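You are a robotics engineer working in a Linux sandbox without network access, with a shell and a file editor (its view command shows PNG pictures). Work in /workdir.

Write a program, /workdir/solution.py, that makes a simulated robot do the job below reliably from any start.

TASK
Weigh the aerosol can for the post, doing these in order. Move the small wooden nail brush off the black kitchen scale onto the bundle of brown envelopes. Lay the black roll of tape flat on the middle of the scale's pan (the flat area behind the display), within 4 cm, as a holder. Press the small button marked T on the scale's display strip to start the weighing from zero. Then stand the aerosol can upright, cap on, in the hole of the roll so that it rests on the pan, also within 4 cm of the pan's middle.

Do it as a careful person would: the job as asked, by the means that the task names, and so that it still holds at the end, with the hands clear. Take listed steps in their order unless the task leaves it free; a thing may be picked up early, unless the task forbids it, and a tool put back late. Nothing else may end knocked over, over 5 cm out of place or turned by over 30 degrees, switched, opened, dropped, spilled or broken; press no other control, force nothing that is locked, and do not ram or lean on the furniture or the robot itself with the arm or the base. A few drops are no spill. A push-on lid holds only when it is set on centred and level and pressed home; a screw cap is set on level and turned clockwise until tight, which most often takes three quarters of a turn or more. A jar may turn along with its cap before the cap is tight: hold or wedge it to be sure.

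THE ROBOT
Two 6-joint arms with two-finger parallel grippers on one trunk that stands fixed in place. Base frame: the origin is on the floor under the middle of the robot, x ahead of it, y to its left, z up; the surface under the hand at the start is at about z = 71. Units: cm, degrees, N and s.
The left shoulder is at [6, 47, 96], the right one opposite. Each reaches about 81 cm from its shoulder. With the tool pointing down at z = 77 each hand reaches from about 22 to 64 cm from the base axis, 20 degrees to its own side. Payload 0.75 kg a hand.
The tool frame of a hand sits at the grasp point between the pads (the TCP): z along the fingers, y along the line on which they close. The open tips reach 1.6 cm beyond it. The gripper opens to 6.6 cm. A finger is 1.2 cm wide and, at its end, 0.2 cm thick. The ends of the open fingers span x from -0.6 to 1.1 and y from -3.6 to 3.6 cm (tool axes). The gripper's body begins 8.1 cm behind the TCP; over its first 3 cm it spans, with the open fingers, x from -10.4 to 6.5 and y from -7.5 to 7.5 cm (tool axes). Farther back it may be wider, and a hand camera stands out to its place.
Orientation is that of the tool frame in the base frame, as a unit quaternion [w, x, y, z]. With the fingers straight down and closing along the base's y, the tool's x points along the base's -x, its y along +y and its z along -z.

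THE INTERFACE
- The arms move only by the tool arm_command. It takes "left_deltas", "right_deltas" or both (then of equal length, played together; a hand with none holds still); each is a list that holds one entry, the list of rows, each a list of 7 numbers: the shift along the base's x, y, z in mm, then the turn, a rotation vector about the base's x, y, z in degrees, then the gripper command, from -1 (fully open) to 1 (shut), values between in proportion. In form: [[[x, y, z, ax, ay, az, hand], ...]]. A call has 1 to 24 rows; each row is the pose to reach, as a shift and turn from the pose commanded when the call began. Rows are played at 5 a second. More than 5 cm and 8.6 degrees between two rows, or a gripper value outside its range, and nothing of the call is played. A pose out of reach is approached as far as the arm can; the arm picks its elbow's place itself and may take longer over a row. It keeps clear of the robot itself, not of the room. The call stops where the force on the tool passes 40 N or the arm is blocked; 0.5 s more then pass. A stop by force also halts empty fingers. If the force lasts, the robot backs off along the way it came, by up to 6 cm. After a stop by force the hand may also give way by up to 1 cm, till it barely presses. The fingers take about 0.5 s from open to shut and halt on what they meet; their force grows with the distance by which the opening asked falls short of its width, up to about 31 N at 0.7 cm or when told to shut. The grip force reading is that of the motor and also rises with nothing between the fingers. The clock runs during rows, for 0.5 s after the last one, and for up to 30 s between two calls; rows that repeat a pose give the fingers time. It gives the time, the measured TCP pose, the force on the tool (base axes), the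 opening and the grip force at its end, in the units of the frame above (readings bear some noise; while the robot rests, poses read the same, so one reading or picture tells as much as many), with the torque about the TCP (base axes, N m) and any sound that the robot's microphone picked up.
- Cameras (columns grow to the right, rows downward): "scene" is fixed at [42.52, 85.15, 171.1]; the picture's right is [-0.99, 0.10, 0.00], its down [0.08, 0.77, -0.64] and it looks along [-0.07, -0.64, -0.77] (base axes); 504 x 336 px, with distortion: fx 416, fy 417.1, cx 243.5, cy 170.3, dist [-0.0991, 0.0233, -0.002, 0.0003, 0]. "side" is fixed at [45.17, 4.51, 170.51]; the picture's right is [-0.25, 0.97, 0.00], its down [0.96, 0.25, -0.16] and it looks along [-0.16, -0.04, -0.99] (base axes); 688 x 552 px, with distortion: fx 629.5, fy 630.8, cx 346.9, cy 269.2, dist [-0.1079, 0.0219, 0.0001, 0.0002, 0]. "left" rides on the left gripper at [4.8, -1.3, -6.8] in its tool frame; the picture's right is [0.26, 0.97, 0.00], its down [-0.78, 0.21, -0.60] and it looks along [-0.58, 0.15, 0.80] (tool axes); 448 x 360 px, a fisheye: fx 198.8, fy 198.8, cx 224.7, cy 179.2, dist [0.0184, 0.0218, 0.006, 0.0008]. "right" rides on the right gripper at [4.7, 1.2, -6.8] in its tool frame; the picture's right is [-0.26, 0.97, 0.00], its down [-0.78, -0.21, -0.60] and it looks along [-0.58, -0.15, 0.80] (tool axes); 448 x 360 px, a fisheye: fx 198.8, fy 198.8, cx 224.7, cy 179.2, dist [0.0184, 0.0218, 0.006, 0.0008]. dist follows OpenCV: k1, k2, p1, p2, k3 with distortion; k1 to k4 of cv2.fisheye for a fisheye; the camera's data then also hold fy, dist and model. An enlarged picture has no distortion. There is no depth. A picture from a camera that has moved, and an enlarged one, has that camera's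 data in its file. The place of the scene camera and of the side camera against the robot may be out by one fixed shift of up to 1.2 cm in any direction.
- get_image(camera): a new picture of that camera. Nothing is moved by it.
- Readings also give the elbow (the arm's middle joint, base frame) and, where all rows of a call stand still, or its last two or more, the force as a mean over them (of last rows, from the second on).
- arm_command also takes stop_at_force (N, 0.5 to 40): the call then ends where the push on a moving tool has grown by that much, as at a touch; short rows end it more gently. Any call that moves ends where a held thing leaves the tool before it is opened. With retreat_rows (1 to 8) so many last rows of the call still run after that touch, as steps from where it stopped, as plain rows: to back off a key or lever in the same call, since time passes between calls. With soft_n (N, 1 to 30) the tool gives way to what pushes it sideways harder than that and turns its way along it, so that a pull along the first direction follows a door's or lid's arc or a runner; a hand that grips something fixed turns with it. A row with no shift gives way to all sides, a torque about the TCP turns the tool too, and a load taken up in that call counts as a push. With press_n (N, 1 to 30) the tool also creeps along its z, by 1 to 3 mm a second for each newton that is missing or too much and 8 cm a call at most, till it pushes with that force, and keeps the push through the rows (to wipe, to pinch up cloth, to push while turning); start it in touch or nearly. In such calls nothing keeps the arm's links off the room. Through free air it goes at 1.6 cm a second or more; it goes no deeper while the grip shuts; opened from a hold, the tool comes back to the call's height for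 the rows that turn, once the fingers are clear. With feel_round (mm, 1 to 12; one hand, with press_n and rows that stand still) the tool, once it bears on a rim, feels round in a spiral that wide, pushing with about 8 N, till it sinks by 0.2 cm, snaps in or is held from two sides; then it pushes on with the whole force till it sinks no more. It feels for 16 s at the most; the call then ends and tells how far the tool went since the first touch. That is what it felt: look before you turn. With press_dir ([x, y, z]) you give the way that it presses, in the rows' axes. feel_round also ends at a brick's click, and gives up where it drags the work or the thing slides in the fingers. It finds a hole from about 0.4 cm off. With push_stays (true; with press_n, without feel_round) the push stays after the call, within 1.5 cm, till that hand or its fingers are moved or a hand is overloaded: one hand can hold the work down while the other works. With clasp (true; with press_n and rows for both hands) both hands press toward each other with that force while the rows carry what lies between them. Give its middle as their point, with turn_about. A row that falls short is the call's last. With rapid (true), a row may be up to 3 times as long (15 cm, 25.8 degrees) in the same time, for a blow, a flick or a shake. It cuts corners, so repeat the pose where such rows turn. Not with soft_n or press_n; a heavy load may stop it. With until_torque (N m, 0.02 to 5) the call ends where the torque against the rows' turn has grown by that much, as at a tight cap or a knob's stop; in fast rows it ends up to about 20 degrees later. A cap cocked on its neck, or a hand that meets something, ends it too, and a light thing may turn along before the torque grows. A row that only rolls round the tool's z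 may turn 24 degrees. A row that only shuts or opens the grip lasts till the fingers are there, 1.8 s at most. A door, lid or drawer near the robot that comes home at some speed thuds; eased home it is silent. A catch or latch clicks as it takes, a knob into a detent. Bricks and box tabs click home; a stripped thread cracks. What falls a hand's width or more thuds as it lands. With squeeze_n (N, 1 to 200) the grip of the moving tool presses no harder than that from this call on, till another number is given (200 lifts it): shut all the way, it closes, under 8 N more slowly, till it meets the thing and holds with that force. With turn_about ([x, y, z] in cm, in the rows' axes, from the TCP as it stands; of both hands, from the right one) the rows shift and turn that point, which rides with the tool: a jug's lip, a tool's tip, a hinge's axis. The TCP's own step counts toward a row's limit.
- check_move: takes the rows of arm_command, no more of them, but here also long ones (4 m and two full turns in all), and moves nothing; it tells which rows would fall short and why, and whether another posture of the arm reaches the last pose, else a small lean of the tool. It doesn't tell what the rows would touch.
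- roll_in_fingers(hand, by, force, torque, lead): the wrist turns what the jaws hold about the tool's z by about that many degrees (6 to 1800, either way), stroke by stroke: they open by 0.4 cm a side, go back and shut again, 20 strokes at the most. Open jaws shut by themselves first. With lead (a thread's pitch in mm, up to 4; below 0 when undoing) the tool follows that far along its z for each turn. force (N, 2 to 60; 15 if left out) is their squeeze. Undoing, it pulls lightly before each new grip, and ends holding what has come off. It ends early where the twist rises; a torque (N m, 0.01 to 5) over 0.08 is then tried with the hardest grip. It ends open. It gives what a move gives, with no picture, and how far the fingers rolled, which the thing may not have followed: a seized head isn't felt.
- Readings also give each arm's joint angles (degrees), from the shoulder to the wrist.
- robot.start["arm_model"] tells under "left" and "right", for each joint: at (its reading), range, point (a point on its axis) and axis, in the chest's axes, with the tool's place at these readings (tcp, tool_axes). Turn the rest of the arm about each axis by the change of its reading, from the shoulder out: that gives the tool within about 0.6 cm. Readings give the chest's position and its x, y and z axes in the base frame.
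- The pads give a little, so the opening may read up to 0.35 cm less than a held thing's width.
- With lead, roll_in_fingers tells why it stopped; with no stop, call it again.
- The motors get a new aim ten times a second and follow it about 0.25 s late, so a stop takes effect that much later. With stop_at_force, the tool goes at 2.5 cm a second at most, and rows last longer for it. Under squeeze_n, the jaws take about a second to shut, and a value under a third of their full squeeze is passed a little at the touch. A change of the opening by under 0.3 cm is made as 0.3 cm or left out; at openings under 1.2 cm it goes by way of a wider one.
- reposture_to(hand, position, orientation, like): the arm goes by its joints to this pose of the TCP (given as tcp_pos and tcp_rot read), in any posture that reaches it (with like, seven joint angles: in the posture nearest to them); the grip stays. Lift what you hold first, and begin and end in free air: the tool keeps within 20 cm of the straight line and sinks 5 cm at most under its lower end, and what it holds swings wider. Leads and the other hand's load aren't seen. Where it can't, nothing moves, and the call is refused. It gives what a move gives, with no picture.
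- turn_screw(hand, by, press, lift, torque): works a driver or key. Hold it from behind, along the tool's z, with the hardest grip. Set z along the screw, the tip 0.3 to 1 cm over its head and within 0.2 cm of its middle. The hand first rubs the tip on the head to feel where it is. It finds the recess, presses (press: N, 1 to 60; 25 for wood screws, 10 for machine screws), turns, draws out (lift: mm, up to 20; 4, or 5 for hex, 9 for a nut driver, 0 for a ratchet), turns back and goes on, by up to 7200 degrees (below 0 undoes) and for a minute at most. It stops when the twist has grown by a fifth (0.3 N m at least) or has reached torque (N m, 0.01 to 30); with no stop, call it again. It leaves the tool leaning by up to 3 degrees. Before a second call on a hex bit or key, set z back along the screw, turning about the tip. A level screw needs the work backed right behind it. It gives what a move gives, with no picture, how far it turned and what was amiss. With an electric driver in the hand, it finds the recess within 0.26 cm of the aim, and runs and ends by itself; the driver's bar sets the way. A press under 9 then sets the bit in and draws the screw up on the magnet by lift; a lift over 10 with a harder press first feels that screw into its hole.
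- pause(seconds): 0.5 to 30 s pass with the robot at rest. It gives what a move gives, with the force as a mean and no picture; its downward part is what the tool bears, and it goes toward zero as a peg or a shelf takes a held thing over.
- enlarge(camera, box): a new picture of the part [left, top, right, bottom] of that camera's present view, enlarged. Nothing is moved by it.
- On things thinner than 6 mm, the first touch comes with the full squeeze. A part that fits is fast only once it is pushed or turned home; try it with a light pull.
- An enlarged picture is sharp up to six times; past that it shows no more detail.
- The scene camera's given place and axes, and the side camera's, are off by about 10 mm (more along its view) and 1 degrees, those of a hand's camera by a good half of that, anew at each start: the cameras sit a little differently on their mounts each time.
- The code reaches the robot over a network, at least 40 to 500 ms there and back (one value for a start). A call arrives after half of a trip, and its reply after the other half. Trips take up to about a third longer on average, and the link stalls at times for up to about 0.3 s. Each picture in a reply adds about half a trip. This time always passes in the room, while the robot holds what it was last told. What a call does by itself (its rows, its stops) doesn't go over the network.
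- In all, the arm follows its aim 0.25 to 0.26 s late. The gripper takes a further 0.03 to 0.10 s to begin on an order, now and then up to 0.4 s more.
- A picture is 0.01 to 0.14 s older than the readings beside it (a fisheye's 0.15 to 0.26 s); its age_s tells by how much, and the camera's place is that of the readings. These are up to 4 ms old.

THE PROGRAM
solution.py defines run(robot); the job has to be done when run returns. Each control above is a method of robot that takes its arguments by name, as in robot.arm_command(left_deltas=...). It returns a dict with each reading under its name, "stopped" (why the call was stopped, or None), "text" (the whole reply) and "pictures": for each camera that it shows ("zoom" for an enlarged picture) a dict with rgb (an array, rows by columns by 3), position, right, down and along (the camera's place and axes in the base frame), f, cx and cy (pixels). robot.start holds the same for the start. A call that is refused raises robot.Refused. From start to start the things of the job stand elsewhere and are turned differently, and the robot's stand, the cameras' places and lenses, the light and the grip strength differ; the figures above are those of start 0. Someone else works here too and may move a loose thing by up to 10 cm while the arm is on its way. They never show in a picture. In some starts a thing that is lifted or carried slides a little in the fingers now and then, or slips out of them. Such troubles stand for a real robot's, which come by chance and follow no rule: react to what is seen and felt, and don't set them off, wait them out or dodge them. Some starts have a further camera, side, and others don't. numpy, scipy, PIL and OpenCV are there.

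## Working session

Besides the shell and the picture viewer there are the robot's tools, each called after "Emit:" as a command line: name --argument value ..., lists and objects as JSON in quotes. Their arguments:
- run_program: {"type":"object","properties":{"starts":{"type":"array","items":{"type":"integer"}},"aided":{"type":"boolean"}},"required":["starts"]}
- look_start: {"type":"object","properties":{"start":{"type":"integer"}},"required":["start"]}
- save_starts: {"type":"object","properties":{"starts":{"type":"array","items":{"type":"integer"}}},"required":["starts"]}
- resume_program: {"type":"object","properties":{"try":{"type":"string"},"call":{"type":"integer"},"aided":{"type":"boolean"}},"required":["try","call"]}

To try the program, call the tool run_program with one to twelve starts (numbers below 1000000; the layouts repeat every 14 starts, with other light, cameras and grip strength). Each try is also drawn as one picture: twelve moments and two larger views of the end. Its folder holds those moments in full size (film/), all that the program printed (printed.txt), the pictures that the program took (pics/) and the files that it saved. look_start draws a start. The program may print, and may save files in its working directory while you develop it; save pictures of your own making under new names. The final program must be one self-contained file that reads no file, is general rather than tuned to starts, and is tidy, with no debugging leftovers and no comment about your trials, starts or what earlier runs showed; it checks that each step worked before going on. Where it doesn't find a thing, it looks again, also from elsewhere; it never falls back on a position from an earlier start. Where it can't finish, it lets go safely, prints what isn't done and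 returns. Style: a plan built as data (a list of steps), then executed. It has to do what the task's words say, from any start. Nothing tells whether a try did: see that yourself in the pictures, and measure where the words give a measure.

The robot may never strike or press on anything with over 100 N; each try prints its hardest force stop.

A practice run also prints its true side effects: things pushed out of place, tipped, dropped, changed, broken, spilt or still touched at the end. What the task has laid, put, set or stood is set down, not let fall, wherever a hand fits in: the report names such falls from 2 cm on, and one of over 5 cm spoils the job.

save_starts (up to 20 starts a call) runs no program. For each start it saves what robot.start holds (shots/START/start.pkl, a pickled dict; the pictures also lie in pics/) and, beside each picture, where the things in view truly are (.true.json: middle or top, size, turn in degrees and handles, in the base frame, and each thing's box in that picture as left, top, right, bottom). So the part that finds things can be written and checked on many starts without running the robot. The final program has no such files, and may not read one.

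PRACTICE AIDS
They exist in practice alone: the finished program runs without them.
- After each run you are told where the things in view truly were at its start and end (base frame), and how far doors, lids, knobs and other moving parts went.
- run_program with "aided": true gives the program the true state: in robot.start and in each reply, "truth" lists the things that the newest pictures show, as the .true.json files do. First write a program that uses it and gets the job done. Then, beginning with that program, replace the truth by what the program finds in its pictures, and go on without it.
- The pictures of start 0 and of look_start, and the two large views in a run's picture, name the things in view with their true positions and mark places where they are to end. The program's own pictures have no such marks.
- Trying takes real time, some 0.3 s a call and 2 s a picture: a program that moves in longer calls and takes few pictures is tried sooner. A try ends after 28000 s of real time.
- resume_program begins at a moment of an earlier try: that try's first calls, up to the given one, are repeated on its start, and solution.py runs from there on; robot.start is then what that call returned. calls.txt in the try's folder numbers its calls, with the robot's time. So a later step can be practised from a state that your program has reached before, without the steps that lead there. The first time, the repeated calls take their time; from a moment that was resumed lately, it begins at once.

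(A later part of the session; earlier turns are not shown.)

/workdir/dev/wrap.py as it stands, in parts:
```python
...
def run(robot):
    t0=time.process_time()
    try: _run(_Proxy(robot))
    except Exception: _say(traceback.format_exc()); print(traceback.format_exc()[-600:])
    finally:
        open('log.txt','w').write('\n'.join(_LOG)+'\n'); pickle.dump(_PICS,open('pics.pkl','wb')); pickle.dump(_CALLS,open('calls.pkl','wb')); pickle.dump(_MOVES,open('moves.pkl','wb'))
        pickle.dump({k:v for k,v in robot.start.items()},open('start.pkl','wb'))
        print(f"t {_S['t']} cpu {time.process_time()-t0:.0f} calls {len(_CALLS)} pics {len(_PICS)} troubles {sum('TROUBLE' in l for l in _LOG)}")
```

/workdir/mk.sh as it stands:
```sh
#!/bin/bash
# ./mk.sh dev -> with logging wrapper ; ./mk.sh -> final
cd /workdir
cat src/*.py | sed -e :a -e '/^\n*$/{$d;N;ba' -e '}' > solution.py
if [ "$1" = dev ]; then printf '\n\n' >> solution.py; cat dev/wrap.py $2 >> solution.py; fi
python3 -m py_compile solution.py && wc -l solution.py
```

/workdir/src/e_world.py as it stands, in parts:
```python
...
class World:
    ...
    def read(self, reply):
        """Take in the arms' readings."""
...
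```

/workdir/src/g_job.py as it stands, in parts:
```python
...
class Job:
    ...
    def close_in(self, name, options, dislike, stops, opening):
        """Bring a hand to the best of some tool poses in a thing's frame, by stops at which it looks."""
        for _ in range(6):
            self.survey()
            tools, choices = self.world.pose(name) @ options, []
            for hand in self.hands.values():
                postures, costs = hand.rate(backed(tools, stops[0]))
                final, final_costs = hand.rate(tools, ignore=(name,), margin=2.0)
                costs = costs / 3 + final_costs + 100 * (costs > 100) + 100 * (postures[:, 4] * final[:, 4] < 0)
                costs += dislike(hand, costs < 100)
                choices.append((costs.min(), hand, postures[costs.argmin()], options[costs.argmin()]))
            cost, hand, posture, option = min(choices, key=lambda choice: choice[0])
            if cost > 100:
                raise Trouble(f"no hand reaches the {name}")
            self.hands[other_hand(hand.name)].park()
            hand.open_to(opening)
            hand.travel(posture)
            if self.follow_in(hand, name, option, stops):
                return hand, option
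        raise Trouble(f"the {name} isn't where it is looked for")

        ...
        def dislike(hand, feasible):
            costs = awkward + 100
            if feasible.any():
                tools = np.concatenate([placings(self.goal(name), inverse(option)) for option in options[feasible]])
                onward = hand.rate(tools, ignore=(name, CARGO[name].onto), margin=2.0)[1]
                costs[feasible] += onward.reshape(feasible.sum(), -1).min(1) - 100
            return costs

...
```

Emit:
run_program --starts '[1,2,3,5,8,9]' --aided true

```text
start 1: the program ran to its end; ended at 24 s after 20 calls; force stops 0; side effects: none; picture: runs/007_start1/film.png
truly, at the start (base frame, cm): nail brush middle [37.7, 5.4, 74.5], turned -168.0 degrees; bundle of envelopes middle [40.1, 36.8, 71.7], turned 77.0 degrees; duct tape middle [28.4, -30.7, 73.4], turned 110.0 degrees; kitchen scale pan top [38.8, 0.0, 72.8], turned -90.0 degrees; kitchen scale tare button middle [28.4, -5.5, 72.9], slid to -0.0 (shut 0.0, open 0.2); air freshener can middle [47.1, -24.1, 80.7], turned -172.0 degrees; lid middle [47.1, -24.1, 90.0], turned -172.0 degrees; kitchen scale middle [37.0, 0.0, 71.9], turned -90.0 degrees; front short carton flap middle [72.5, -27.1, 85.5], turned to -0.0 degrees (shut 0.0, open 160.0)
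truly, at the end (base frame, cm): nail brush middle [37.7, 5.4, 74.5], turned -168.0 degrees; bundle of envelopes middle [40.1, 36.8, 71.7], turned 77.0 degrees; duct tape middle [28.4, -30.7, 73.4], turned 110.0 degrees; kitchen scale pan top [38.8, 0.0, 72.8], turned -90.0 degrees; kitchen scale tare button middle [28.4, -5.5, 72.9], slid to -0.0 (shut 0.0, open 0.2); air freshener can middle [47.1, -24.1, 80.7], turned -172.0 degrees; lid middle [47.1, -24.1, 90.0], turned -172.0 degrees
truly, parts that move: kitchen scale tare button slides from 0 (shut) to 2 (open) mm: -0 at the start, -0 to -0 on the way, -0 at the end; front short carton flap turns from 0 (shut) to 160 (open) degrees: -0 at the start, -0 to -0 on the way, -0 at the end
ion.py", line 1415, in g
    r = f(self, *a, **k)
  File "solution.py", line 1157, in close_in
    hand.open_to(opening)
    ~~~~~~~~~~~~^^^^^^^^^
  File "solution.py", line 1416, in g
    if after: after(self, r, *a, **k)
              ~~~~~^^^^^^^^^^^^^^^^^^
  File "solution.py", line 1438, in <lambda>
    _wrap(Hand,'open_to',after=lambda h,r,o:_say(f'#{len(_CALLS)} {h.name} grip',o,h.opening,_CALLS[-1][2][h.name+'_finger_force']))
                                                                                             ~~~~~~~~~~~~~^^^^^^^^^^^^^^^^^^^^^^^^
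KeyError: 'left_finger_force'

t 20.6 cpu 3 calls 20 pics 10 troubles 0

start 2: the program ran to its end; ended at 23 s after 20 calls; force stops 0; side effects: none; picture: runs/007_start2/film.png
truly, at the start (base frame, cm): nail brush middle [43.5, -3.1, 74.5], turned 95.0 degrees; bundle of envelopes middle [53.3, 22.5, 71.7], turned -109.0 degrees; duct tape middle [41.4, -29.4, 73.4], turned 97.0 degrees; kitchen scale pan top [48.8, 0.0, 72.8], turned -90.0 degrees; kitchen scale tare button middle [38.4, -5.5, 72.9], slid to -0.0 (shut 0.0, open 0.2); air freshener can middle [69.4, -17.2, 80.7], turned 128.0 degrees; kitchen scale middle [47.0, 0.0, 71.9], turned -90.0 degrees; lid middle [69.4, -17.2, 90.0], turned 128.0 degrees; front short carton flap middle [82.5, -27.1, 85.5], turned to -0.0 degrees (shut 0.0, open 160.0)
truly, at the end (base frame, cm): nail brush middle [43.5, -3.1, 74.5], turned 95.0 degrees; bundle of envelopes middle [53.3, 22.5, 71.7], turned -109.0 degrees; duct tape middle [41.4, -29.4, 73.4], turned 97.0 degrees; kitchen scale pan top [48.8, 0.0, 72.8], turned -90.0 degrees; kitchen scale tare button middle [38.4, -5.5, 72.9], slid to -0.0 (shut 0.0, open 0.2); air freshener can middle [69.4, -17.2, 80.7], turned 128.0 degrees
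truly, parts that move: kitchen scale tare button slides from 0 (shut) to 2 (open) mm: -0 at the start, -0 to -0 on the way, -0 at the end; front short carton flap turns from 0 (shut) to 160 (open) degrees: -0 at the start, -0 to -0 on the way, -0 at the end
ion.py", line 1415, in g
    r = f(self, *a, **k)
  File "solution.py", line 1157, in close_in
    hand.open_to(opening)
    ~~~~~~~~~~~~^^^^^^^^^
  File "solution.py", line 1416, in g
    if after: after(self, r, *a, **k)
              ~~~~~^^^^^^^^^^^^^^^^^^
  File "solution.py", line 1438, in <lambda>
    _wrap(Hand,'open_to',after=lambda h,r,o:_say(f'#{len(_CALLS)} {h.name} grip',o,h.opening,_CALLS[-1][2][h.name+'_finger_force']))
                                                                                             ~~~~~~~~~~~~~^^^^^^^^^^^^^^^^^^^^^^^^
KeyError: 'left_finger_force'

t 20.2 cpu 3 calls 20 pics 10 troubles 0

start 3: the program ran to its end; ended at 25 s after 20 calls; force stops 0; side effects: none; picture: runs/007_start3/film.png
truly, at the start (base frame, cm): nail brush middle [47.3, 6.7, 74.5], turned 18.0 degrees; bundle of envelopes middle [60.0, 30.1, 71.7], turned 178.0 degrees; duct tape middle [39.5, -22.8, 73.4], turned 126.0 degrees; kitchen scale pan top [48.8, 5.0, 72.8], turned -90.0 degrees; kitchen scale tare button middle [38.4, -0.5, 72.9], slid to -0.0 (shut 0.0, open 0.2); air freshener can middle [62.7, -19.8, 80.7], turned -17.0 degrees; lid middle [62.7, -19.8, 90.0], turned -17.0 degrees; kitchen scale middle [47.0, 5.0, 71.9], turned -90.0 degrees
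truly, at the end (base frame, cm): nail brush middle [47.3, 6.7, 74.5], turned 18.0 degrees; bundle of envelopes middle [60.0, 30.1, 71.7], turned 178.0 degrees; duct tape middle [39.5, -22.8, 73.4], turned 126.0 degrees; kitchen scale pan top [48.8, 5.0, 72.8], turned -90.0 degrees; kitchen scale tare button middle [38.4, -0.5, 72.9], slid to -0.0 (shut 0.0, open 0.2); air freshener can middle [62.7, -19.8, 80.7], turned -17.0 degrees; lid middle [62.7, -19.8, 90.0], turned -17.0 degrees
truly, parts that move: kitchen scale tare button slides from 0 (shut) to 2 (open) mm: -0 at the start, -0 to -0 on the way, -0 at the end
ion.py", line 1415, in g
    r = f(self, *a, **k)
  File "solution.py", line 1157, in close_in
    hand.open_to(opening)
    ~~~~~~~~~~~~^^^^^^^^^
  File "solution.py", line 1416, in g
    if after: after(self, r, *a, **k)
              ~~~~~^^^^^^^^^^^^^^^^^^
  File "solution.py", line 1438, in <lambda>
    _wrap(Hand,'open_to',after=lambda h,r,o:_say(f'#{len(_CALLS)} {h.name} grip',o,h.opening,_CALLS[-1][2][h.name+'_finger_force']))
                                                                                             ~~~~~~~~~~~~~^^^^^^^^^^^^^^^^^^^^^^^^
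KeyError: 'left_finger_force'

t 21.7 cpu 3 calls 20 pics 10 troubles 0

start 5: the program ran to its end; ended at 22 s after 20 calls; force stops 0; side effects: none; picture: runs/007_start5/film.png
truly, at the start (base frame, cm): nail brush middle [38.7, -6.6, 74.5], turned 131.0 degrees; bundle of envelopes middle [44.9, 33.4, 71.7], turned 86.0 degrees; duct tape middle [33.6, -20.9, 73.4], turned -95.0 degrees; kitchen scale pan top [43.8, -5.0, 72.8], turned -90.0 degrees; kitchen scale tare button middle [33.4, -10.5, 72.9], slid to -0.0 (shut 0.0, open 0.2); air freshener can middle [60.5, -24.8, 80.7], turned 2.0 degrees; lid middle [60.5, -24.8, 90.0], turned 2.0 degrees; kitchen scale middle [42.0, -5.0, 71.9], turned -90.0 degrees
truly, at the end (base frame, cm): nail brush middle [38.7, -6.6, 74.5], turned 131.0 degrees; bundle of envelopes middle [44.9, 33.4, 71.7], turned 86.0 degrees; duct tape middle [33.6, -20.9, 73.4], turned -95.0 degrees; kitchen scale pan top [43.8, -5.0, 72.8], turned -90.0 degrees; kitchen scale tare button middle [33.4, -10.5, 72.9], slid to -0.0 (shut 0.0, open 0.2); air freshener can middle [60.5, -24.8, 80.7], turned 2.0 degrees; lid middle [60.5, -24.8, 90.0], turned 2.0 degrees
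truly, parts that move: kitchen scale tare button slides from 0 (shut) to 2 (open) mm: -0 at the start, -0 to -0 on the way, -0 at the end
ion.py", line 1415, in g
    r = f(self, *a, **k)
  File "solution.py", line 1157, in close_in
    hand.open_to(opening)
    ~~~~~~~~~~~~^^^^^^^^^
  File "solution.py", line 1416, in g
    if after: after(self, r, *a, **k)
              ~~~~~^^^^^^^^^^^^^^^^^^
  File "solution.py", line 1438, in <lambda>
    _wrap(Hand,'open_to',after=lambda h,r,o:_say(f'#{len(_CALLS)} {h.name} grip',o,h.opening,_CALLS[-1][2][h.name+'_finger_force']))
                                                                                             ~~~~~~~~~~~~~^^^^^^^^^^^^^^^^^^^^^^^^
KeyError: 'left_finger_force'

t 19.0 cpu 3 calls 20 pics 10 troubles 0

start 8: the program ran to its end; ended at 21 s after 20 calls; force stops 0; side effects: none; picture: runs/007_start8/film.png
truly, at the start (base frame, cm): nail brush middle [45.3, 1.2, 74.5], turned -21.0 degrees; bundle of envelopes middle [57.8, 19.1, 71.7], turned 177.0 degrees; duct tape middle [35.1, -31.2, 73.4], turned -15.0 degrees; kitchen scale pan top [43.8, 0.0, 72.8], turned -90.0 degrees; kitchen scale tare button middle [33.4, -5.5, 72.9], slid to -0.0 (shut 0.0, open 0.2); air freshener can middle [46.5, -27.5, 80.7], turned 0.0 degrees; lid middle [46.5, -27.5, 90.0], turned 0.0 degrees; kitchen scale middle [42.0, 0.0, 71.9], turned -90.0 degrees; front short carton flap middle [77.5, -27.1, 85.5], turned to -0.0 degrees (shut 0.0, open 160.0)
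truly, at the end (base frame, cm): nail brush middle [45.3, 1.2, 74.5], turned -21.0 degrees; bundle of envelopes middle [57.8, 19.1, 71.7], turned 177.0 degrees; duct tape middle [35.1, -31.2, 73.4], turned -15.0 degrees; kitchen scale pan top [43.8, 0.0, 72.8], turned -90.0 degrees; kitchen scale tare button middle [33.4, -5.5, 72.9], slid to -0.0 (shut 0.0, open 0.2); air freshener can middle [46.5, -27.5, 80.7], turned 0.0 degrees; lid middle [46.5, -27.5, 90.0], turned 0.0 degrees
truly, parts that move: kitchen scale tare button slides from 0 (shut) to 2 (open) mm: -0 at the start, -0 to -0 on the way, -0 at the end; front short carton flap turns from 0 (shut) to 160 (open) degrees: -0 at the start, -0 to -0 on the way, -0 at the end
ion.py", line 1415, in g
    r = f(self, *a, **k)
  File "solution.py", line 1157, in close_in
    hand.open_to(opening)
    ~~~~~~~~~~~~^^^^^^^^^
  File "solution.py", line 1416, in g
    if after: after(self, r, *a, **k)
              ~~~~~^^^^^^^^^^^^^^^^^^
  File "solution.py", line 1438, in <lambda>
    _wrap(Hand,'open_to',after=lambda h,r,o:_say(f'#{len(_CALLS)} {h.name} grip',o,h.opening,_CALLS[-1][2][h.name+'_finger_force']))
                                                                                             ~~~~~~~~~~~~~^^^^^^^^^^^^^^^^^^^^^^^^
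KeyError: 'left_finger_force'

t 17.9 cpu 3 calls 20 pics 10 troubles 0

start 9: the program ran to its end; ended at 20 s after 20 calls; force stops 0; side effects: none; picture: runs/007_start9/film.png
truly, at the start (base frame, cm): nail brush middle [49.4, 0.6, 74.5], turned 175.0 degrees; bundle of envelopes middle [41.3, 21.3, 71.7], turned -56.0 degrees; duct tape middle [32.6, -22.1, 73.4], turned -161.0 degrees; kitchen scale pan top [43.8, -5.0, 72.8], turned -90.0 degrees; kitchen scale tare button middle [33.4, -10.5, 72.9], slid to -0.0 (shut 0.0, open 0.2); air freshener can middle [47.1, -31.0, 80.7], turned 138.0 degrees; lid middle [47.1, -31.0, 90.0], turned 138.0 degrees; kitchen scale middle [42.0, -5.0, 71.9], turned -90.0 degrees; front short carton flap middle [77.5, -32.1, 85.5], turned to -0.0 degrees (shut 0.0, open 160.0)
truly, at the end (base frame, cm): nail brush middle [49.4, 0.6, 74.5], turned 175.0 degrees; bundle of envelopes middle [41.3, 21.3, 71.7], turned -56.0 degrees; duct tape middle [32.6, -22.1, 73.4], turned -161.0 degrees; kitchen scale pan top [43.8, -5.0, 72.8], turned -90.0 degrees; kitchen scale tare button middle [33.4, -10.5, 72.9], slid to -0.0 (shut 0.0, open 0.2); air freshener can middle [47.1, -31.0, 80.7], turned 138.0 degrees; lid middle [47.1, -31.0, 90.0], turned 138.0 degrees
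truly, parts that move: kitchen scale tare button slides from 0 (shut) to 2 (open) mm: -0 at the start, -0 to -0 on the way, -0 at the end; front short carton flap turns from 0 (shut) to 160 (open) degrees: -0 at the start, -0 to -0 on the way, -0 at the end
ion.py", line 1415, in g
    r = f(self, *a, **k)
  File "solution.py", line 1157, in close_in
    hand.open_to(opening)
    ~~~~~~~~~~~~^^^^^^^^^
  File "solution.py", line 1416, in g
    if after: after(self, r, *a, **k)
              ~~~~~^^^^^^^^^^^^^^^^^^
  File "solution.py", line 1438, in <lambda>
    _wrap(Hand,'open_to',after=lambda h,r,o:_say(f'#{len(_CALLS)} {h.name} grip',o,h.opening,_CALLS[-1][2][h.name+'_finger_force']))
                                                                                             ~~~~~~~~~~~~~^^^^^^^^^^^^^^^^^^^^^^^^
KeyError: 'left_finger_force'

t 18.1 cpu 3 calls 20 pics 10 troubles 0
```

```bash
cd /workdir; rm -rf runs/007_*; sed -i "s/_CALLS\[-1\]\[2\]\[h.name+'_finger_force'\]/_CALLS[-1][2].get(h.name+'_finger_force')/; s/format_exc()\[-600:\]/format_exc()[-200:]/" dev/wrap.py; ./mk.sh dev
```

```text
1460 solution.py
```

Emit:
run_program --starts '[1]' --aided true

```text
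start 1: the program ran to its end; ended at 193 s after 127 calls; force stops 0; side effects: none; picture: runs/008_start1/film.png
truly, at the start (base frame, cm): nail brush middle [37.7, 5.4, 74.5], turned -168.0 degrees; bundle of envelopes middle [40.1, 36.8, 71.7], turned 77.0 degrees; duct tape middle [28.4, -30.7, 73.4], turned 110.0 degrees; kitchen scale pan top [38.8, 0.0, 72.8], turned -90.0 degrees; kitchen scale tare button middle [28.4, -5.5, 72.9], slid to -0.0 (shut 0.0, open 0.2); air freshener can middle [47.1, -24.1, 80.7], turned -172.0 degrees; lid middle [47.1, -24.1, 90.0], turned -172.0 degrees; kitchen scale middle [37.0, 0.0, 71.9], turned -90.0 degrees; front short carton flap middle [72.5, -27.1, 85.5], turned to -0.0 degrees (shut 0.0, open 160.0)
truly, at the end (base frame, cm): nail brush middle [39.9, 36.9, 74.1], turned -92.0 degrees; bundle of envelopes middle [40.1, 36.8, 71.7], turned 77.0 degrees; duct tape middle [38.7, 0.0, 75.2], turned -173.0 degrees; kitchen scale tare button middle [28.4, -5.5, 72.9], slid to -0.0 (shut 0.0, open 0.2); air freshener can middle [38.6, 0.2, 82.5], turned -139.0 degrees; lid middle [38.6, 0.2, 91.8], turned -139.0 degrees
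truly, parts that move: kitchen scale tare button slides from 0 (shut) to 2 (open) mm: -0 at the start, -0 to 2 on the way, -0 at the end; front short carton flap turns from 0 (shut) to 160 (open) degrees: -0 at the start, -0 to -0 on the way, -0 at the end; shoe box lid turns from 0 (shut) to 165 (open) degrees: -0 at the start, -0 to -0 on the way, -0 at the end; left long carton flap turns from 0 (shut) to 160 (open) degrees: 0 at the start, 0 to 0 on the way, 0 at the end; right long carton flap turns from 0 (shut) to 160 (open) degrees: 0 at the start, 0 to 0 on the way, 0 at the end
t 192.2 cpu 20 calls 127 pics 65 troubles 0
```

```bash
cd /workdir; cat > dev/lg.sh <<'E'
#!/bin/bash
# condensed log: dev/lg.sh RUN [from_t] [to_t]
awk -v a=${2:-0} -v b=${3:-99999} '$1+0>=a && $1+0<=b' /workdir/runs/$1/log.txt | sed -E 's/ +/ /g; s/\[ /[/g; s/ \]/]/g; s/ dq .* F / F /' | cut -c1-${W:-130}
E
chmod +x dev/lg.sh; grep -v " p[0-9]* " runs/008_start1/log.txt | sed -E 's/ +/ /g; s/\[ /[/g; s/ \]/]/g; s/ q \[.*//; s/at \[[^]]*\] //' | grep -v "put\|survey" | cut -c1-120; grep " p[0-9]* " runs/008_start1/log.txt | grep -v True | cut -c1-100
```

```text
 0.0 ==== prepare
 1.9 #1 left miss [0.04 0.06 -0.07] dq [0.1 0.2 -0.1 -0. 0.2 0.1] sl [1 -1 1 1 -1 0]
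 5.0 #2 left miss [-0.27 0.02 0.64] dq [1.5 -0.7 -0.8 -1.9 1.3 1.9] sl [1 -1 1 -1 -1 1]
 6.5 #3 left grip 0 0.0 23.0
 8.1 #5 left grip 3.3 3.29 0.0
 9.7 #7 left grip 6.6 6.61 0.1
 9.7 mount left [3.64 -1.03 -5.92]
 12.6 #9 right miss [0.13 0.26 0.08] dq [0.1 0.5 -0.9 0.1 0.3 0.1] sl [0 -1 -1 1 1 1]
 15.8 #10 right miss [-0.16 -0.26 0.65] dq [-1.4 -0.6 -0.9 1. 1.3 -1.5] sl [-1 -1 1 -1 -1 -1]
 17.3 #11 right grip 0 0.0 25.2
 18.9 #13 right grip 3.3 3.29 0.0
 20.7 #15 right grip 6.6 6.61 0.1
 20.7 mount right [4.77 1.83 -7.89]
 20.7 ==== move brush
 20.7 == pick brush
 20.7 == close_in brush
 20.7 #20 left grip 6.6 6.61 None
 29.0 #21 left miss [-0.37 0.58 -1.28] dq [-0.1 1.2 0.4 0.5 0.4 0.] sl [-1 1 1 1 -1 1]
 29.0 #24 left grip 6.6 6.61 None
 39.5 #26 left miss [0.5 -0.46 0.18] dq [0.3 3.9 -8.2 -1.7 7.7 2.2] sl [-1 1 -1 1 -1 1]
 42.2 #28 left miss [-0.19 0.35 -0.11] dq [-0.1 -0.2 0.7 0.2 0.3 -0.2] sl [1 1 1 1 -1 -1]
 43.9 #29 left miss [0.1 -0.14 0.02] dq [0. 0.1 -0.3 -0. -0.1 0.3] sl [1 1 -1 -1 -1 1]
 46.5 #31 left miss [-0. 0.1 0.1] dq [0.1 -0.5 0.8 -0.1 -0.6 0.2] sl [1 1 -1 1 -1 -1]
 48.9 #33 left grip 0 3.49 32.6
 51.2 #34 left miss [-0.22 0.4 -0.9] dq [0. 0.9 -0. -0.2 0.5 -0.1] sl [1 -1 -1 -1 1 1]
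 51.2 == set_down left
 58.0 #38 left miss [-0.29 -0.49 1.14] dq [-1.9 -1.5 0.1 1.6 2.3 -2.4] sl [1 1 1 1 -1 -1]
 60.8 #40 left miss [0.32 -0.22 0.47] dq [-0.2 -0.6 -0.2 0.1 0.1 0.1] sl [-1 1 -1 1 -1 -1]
 64.0 #42 left miss [-0.07 0.1 0.3] dq [0.1 -0.7 0.4 -0.2 0.1 0.3] sl [-1 1 1 1 -1 -1]
 64.0 == release left
 65.3 #43 left grip 6.6 6.59 0.1
 68.2 #44 left miss [0.51 -0.33 0.08] dq [-0.1 0.4 -0.9 0.2 -0.1 -0.3] sl [-1 -1 -1 -1 1 1]
 68.2 ==== move tape
 68.2 == pick tape
 68.2 == close_in tape
 74.5 #48 left miss [0.15 0.04 0.44] dq [-0.6 0.3 -1. 0.9 0.8 -0.9] sl [1 -1 1 -1 1 -1]
 74.5 #48 right grip 6.6 6.61 0.0
 78.0 #49 right miss [-0.25 -0.39 -0.54] dq [-0.2 1. 0. 0.1 0.5 -0.5] sl [1 1 1 -1 -1 1]
 80.3 #51 right miss [0.1 0.14 0.19] dq [0.1 -0.3 -0.2 -0.2 0.2 0.3] sl [1 1 1 1 -1 1]
 82.8 #53 right miss [-0.16 -0.08 -0.01] dq [0.2 -0.2 0.5 -0.3 -0.5 0.3] sl [-1 1 1 1 -1 -1]
 84.7 #55 right grip 0 1.73 32.8
 86.8 #56 right miss [0.01 -0. -0.05] dq [0. 0.1 -0.1 -0. 0. 0.4] sl [-1 -1 1 1 1 -1]
 86.8 == set_down right
 93.1 #60 right miss [0.29 -0.03 -1.03] dq [-0.9 2.5 -2.8 1.8 1.9 -1.8] sl [1 1 -1 -1 1 -1]
 95.5 #62 right miss [-0.26 -0.24 -0.67] dq [0.1 0.6 0.3 -0. -0.1 0.1] sl [1 -1 1 -1 -1 1]
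 97.2 #63 right miss [0.03 0.05 -0.06] dq [0. 0.2 -0.3 -0. 0.2 0.1] sl [-1 -1 -1 1 1 -1]
 100.9 #65 right miss [0. -0.06 0.63] dq [-0.1 -0.9 0.5 0.2 0.2 -0.3] sl [-1 1 1 1 -1 1]
 100.9 == release right
 102.2 #66 right grip 6.6 6.61 0.1
 105.1 #67 right miss [0.22 0.53 0.12] dq [0.1 0.8 -1.7 0. 0.4 -0.3] sl [1 -1 -1 1 1 -1]
 105.1 ==== tare
 105.1 == close_in scale
 109.0 #71 right grip 0 0.0 23.5
 112.0 #72 right miss [-0.06 -0.42 0.08] dq [0.4 -0.1 0.1 -1.6 1.1 0.9] sl [1 -1 1 -1 -1 1]
 114.7 #74 right miss [-0. 0.02 0.23] dq [0. -0.4 0.3 -0.1 -0.3 0.4] sl [-1 1 1 1 -1 -1]
 117.0 #76 right miss [0.03 0.07 0.07] dq [0. -0. -0.2 -0. 0.1 0.3] sl [-1 1 -1 1 -1 -1]
 119.8 #78 right miss [0.09 0.3 0.23] dq [0. -0.3 -0. 0.2 -0.6 0.1] sl [-1 1 -1 1 -1 -1]
 121.7 SOUND heard: click
 121.7 #79 right miss [-0.08 -0.32 -0.13] dq [-0.1 -0.1 0.5 -0. 0.1 -0.7] sl [-1 1 1 -1 1 -1]
 124.4 #80 right miss [-0.06 0.24 -0.29] dq [0.2 0.8 -0.8 0. 0.4 0.3] sl [1 -1 -1 1 1 1]
 125.9 #81 right grip 6.6 6.55 0.0
 125.9 == view_from right
 128.7 #82 right miss [-0.04 -0.34 -0.21] dq [0.2 -0.1 0.7 -2. -0. 1.9] sl [1 -1 1 -1 -1 1]
 128.7 DISPLAY True p39
 128.7 ==== move can
 128.7 == pick can
 128.7 == close_in can
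 128.7 #86 right grip 6.6 6.55 None
 135.6 #87 right miss [0.33 0.64 1.3] dq [1.4 0. -2.2 -0. 0.7 1.8] sl [-1 -1 -1 1 1 -1]
 138.5 flip right [16.2 -38.3 127.5 0.5 -24.2 3.]
 143.1 #89 right miss [-0.36 -0.22 -0.79] dq [0.1 1. 0.4 0.2 -0. 0.] sl [1 1 1 1 -1 -1]
 145.5 #91 right miss [0.05 0.24 -0.06] dq [0.1 0.5 -0.4 -0.4 -0.5 0.3] sl [1 1 -1 1 1 -1]
 147.8 #93 right miss [0.06 -0.09 -0.02] dq [-0.2 0.2 -0. -0.1 -0.3 0.1] sl [1 1 -1 1 1 -1]
 150.1 #95 right miss [0.02 -0.09 -0.1] dq [-0. 0.2 -0. 0.2 -0.1 -0.2] sl [1 1 -1 1 1 -1]
 151.8 #97 right grip 0 5.53 33.0
 153.9 #98 right miss [-0.43 -0.15 -0.72] dq [0.2 0.4 0.5 0.3 0.3 -0.1] sl [1 -1 1 1 1 -1]
 153.9 == set_down right
 160.0 #102 right miss [0.46 -0.14 -0.52] dq [-0.8 0.9 -0.5 -1.6 -0.5 1.4] sl [1 1 -1 -1 1 1]
 160.0 == view_from left
 163.7 #103 left miss [0.46 -0.01 -0.84] dq [0.5 1.6 -1. -0.1 0.7 0.5] sl [-1 1 -1 -1 -1 1]
 167.7 #108 right miss [-0.24 -0.16 -0.16] dq [0.1 -0.2 0.6 0.1 0. -0.] sl [1 1 1 1 -1 -1]
 170.7 #111 right miss [0.19 0.1 0.16] dq [-0.1 0.1 -0.4 -0.1 0.1 -0.] sl [-1 1 -1 1 -1 -1]
 173.7 #114 right miss [-0.06 0.15 0.22] dq [0.3 -0.1 -0. 0.6 -0.4 -0.5] sl [1 1 -1 1 -1 -1]
 176.8 #117 right miss [-0.04 -0.06 0.2] dq [-0.2 -0.3 0.2 -0.7 -0.3 0.3] sl [-1 1 -1 -1 -1 -1]
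 176.8 == release right
 178.2 #118 right grip 6.6 6.61 0.0
 181.2 #119 right miss [-0.04 0.04 0.51] dq [0.4 -1.2 0.1 0.6 1.3 0.2] sl [-1 -1 1 -1 -1 -1]
 181.2 ==== withdraw
 187.4 #124 left miss [-0.25 0.22 0.78] dq [0.1 -1.2 -0.7 0.3 1. -0.] sl [1 -1 1 1 1 -1]
 192.2 #125 right miss [0.46 0.4 0.64] dq [0.9 1.5 -1.4 2. -1.3 -2.5] sl [-1 -1 -1 1 1 -1]
  39.5   p13 left can None 0.79/0.10 [ 48.02 -23.26  70.99] err [0.9  0.81 0.04] tilt 0/0
  68.2   p23 side brush None 0.52/0.61 [40.64 37.79 72.39] err [ 0.75  0.89 -0.01] tilt 0/0
  78.0   p24 right can False 0.40/0.67 [ 48.09 -23.49  70.99] err [0.97 0.59 0.04] tilt 0/0
  80.3   p25 right can None 0.33/0.40 [ 47.69 -23.65  70.99] err [0.57 0.43 0.04] tilt 0/0
 128.7   p40 scene tape None 0.44/0.28 [39.17  0.19 72.76] err [ 0.47  0.2  -0.04] tilt 0/0
```

```bash
cd /workdir; W=170 dev/lg.sh 008_start1 20 43 | grep -v "grip\|survey"; grep "#21 \|#26 " runs/008_start1/log.txt | grep -o " q \[[^]]*\]"
```

```text
 20.7 mount right [4.77 1.83 -7.89]
 20.7 put scale [37.71 -0.27 71.] 
 20.7 p6 scene scale True 1.18/1.00 [37.03 -0.66 71.] 
 20.7 p7 side scale True 1.02/1.00 [36.69 0.23 71.] 
 20.7 put bundle [39.96 37.48 71.] 
 20.7 p6 scene bundle True 1.00/1.00 [40.01 38.2 71.] err [-0.09 1.4 -0.] tilt 0/0
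 20.7 p7 side bundle True 1.02/1.00 [39.82 38.11 71.] err [-0.28 1.31 -0.] tilt 0/0
 20.7 put can [46.97 -23.09 71.] 
 20.7 p6 scene can True 1.12/1.00 [47.07 -23.09 71.] err [-0.03 1.01 0.05] tilt 0/0
 20.7 p7 side can True 0.91/1.00 [47.02 -23.23 71.] err [-0.08 0.87 0.05] tilt 0/0
 20.7 put tape [27.97 -29.93 71.] 
 20.7 p6 scene tape True 0.94/1.00 [28.22 -29.74 71.01] err [-0.18 0.96 0.01] tilt 0/0
 20.7 p7 side tape True 1.19/1.00 [28.29 -29.62 71.01] err [-0.11 1.08 0.01] tilt 0/0
 20.7 put brush [38.6 7.58 72.8] 
 20.7 p6 scene brush True 1.01/1.00 [38.03 6.75 72.79] err [0.34 1.35 -0.01] tilt 0/0
 20.7 p7 side brush True 1.05/1.00 [37.85 6.59 72.82] err [0.15 1.19 0.02] tilt 0/0
 20.7 ==== move brush
 20.7 == pick brush
 20.7 == close_in brush
 20.7 p8 scene scale True 1.23/0.97 [36.93 1.06 71.] 
 20.7 p8 scene bundle True 1.00/1.00 [40.08 38.25 70.99] err [-0.02 1.45 -0.01] tilt 0/0
 20.7 p8 scene can True 1.13/1.00 [47.18 -23.03 70.99] err [0.07 1.05 0.04] tilt 0/0
 20.7 p8 scene tape True 0.95/1.00 [28.48 -29.67 71.01] err [0.08 1.03 0.01] tilt 0/0
 20.7 p8 scene brush True 0.95/1.00 [37.86 6.64 72.81] err [0.17 1.23 0.01] tilt 0/0
 20.7 p9 side scale True 1.02/0.99 [37.05 1.1 71.] 
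 20.7 p9 side bundle True 1.03/1.00 [40.11 38.2 70.99] err [0.01 1.4 -0.01] tilt 0/0
 20.7 p9 side can True 0.90/1.00 [47.26 -23.08 71.] err [0.15 1. 0.05] tilt 0/0
 20.7 p9 side tape True 1.17/1.00 [28.62 -29.69 71.01] err [0.22 1.01 0.01] tilt 0/0
 20.7 p9 side brush True 1.08/1.00 [37.76 6.63 72.84] err [0.07 1.24 0.04] tilt 0/0
 29.0 #21 left at [37.43 7.23 81.66] miss [-0.37 0.58 -1.28] F [-6.1, 8.2, 4.1] op 6.61
 29.0 p10 left scale True 1.20/0.17 [36.96 1.27 70.99] err [-0.04 1.26 -0.01] tilt 0/0
 29.0 p10 left bundle True 0.85/0.21 [40.66 37.58 70.99] err [0.56 0.78 -0.01] tilt 0/0
 29.0 put brush [38.38 1.1 72.8] 
 29.0 p10 left brush True 1.08/0.67 [38.72 1.23 72.86] err [1.02 0.93 0.06] tilt 0/0
 29.0 p11 scene scale True 1.24/0.96 [37.92 0.63 70.95] err [0.92 0.62 -0.05] tilt 0/0
 29.0 p11 scene bundle True 0.99/0.86 [41.17 37.7 70.98] err [1.07 0.9 -0.02] tilt 0/0
 29.0 p11 scene can True 1.13/1.00 [48.06 -23.5 70.99] err [0.95 0.58 0.04] tilt 0/0
 29.0 p11 scene tape True 0.94/1.00 [29.38 -30.05 71.] err [0.97 0.65 -0.] tilt 0/0
 29.0 p11 scene brush True 1.03/1.00 [38.65 1.18 72.85] err [0.96 0.88 0.05] tilt 0/0
 29.0 p12 side scale True 0.98/0.89 [37.85 0.74 70.95] err [0.85 0.74 -0.05] tilt 0/0
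 29.0 p12 side bundle True 1.02/1.00 [41.06 37.8 70.98] err [0.96 1. -0.02] tilt 0/0
 29.0 p12 side can True 0.90/1.00 [48. -23.4 70.99] err [0.88 0.67 0.04] tilt 0/0
 29.0 p12 side tape True 1.18/1.00 [29.36 -29.96 71.] err [0.95 0.73 -0.] tilt 0/0
 29.0 p12 side brush True 1.05/0.67 [38.63 1.18 72.84] err [0.93 0.89 0.04] tilt 0/0
 39.5 #26 left at [36.56 0.43 82.7] miss [0.5 -0.46 0.18] F [-4.7, 8.6, 2.6] op 6.61
 39.5 p13 left scale True 1.03/0.90 [37.89 0.86 70.94] err [0.89 0.86 -0.06] tilt 0/0
 39.5 p13 left can None 0.79/0.10 [48.02 -23.26 70.99] err [0.9 0.81 0.04] tilt 0/0
 39.5 p13 left brush True 1.00/1.00 [38.73 1.21 72.85] err [1.04 0.92 0.05] tilt 0/0
 42.2 #28 left at [37.21 1.4 79.02] miss [-0.19 0.35 -0.11] F [2.5, -5.5, 6.2] op 6.61
 q [-52  42  74   0  67 -64]
 q [-63  47  62  18  71 101]
```

View /workdir/runs/008_start1/film.png

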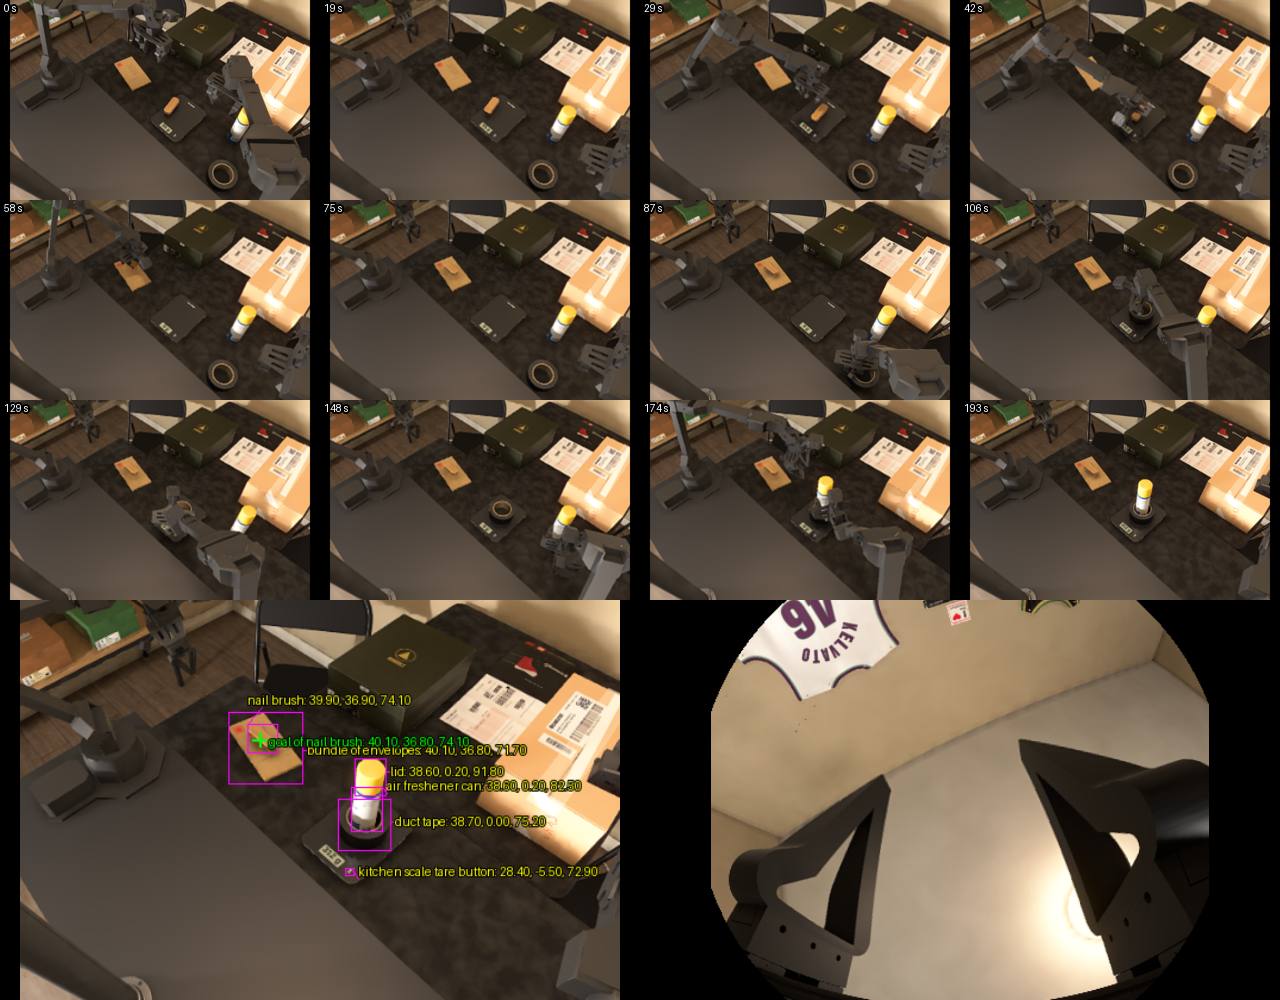

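```bash
cd /workdir; python3 - <<'E'
def sub(f,a,b):
    s=open(f).read(); assert s.count(a)==1,(f,a,s.count(a)); open(f,'w').write(s.replace(a,b))
sub('src/g_job.py',"costs += dislike(hand, costs < 100)","costs += dislike(hand, costs < 100) + np.abs(postures - hand.joints).max(1) / 150")
E
./mk.sh dev
```

```text
1460 solution.py
```

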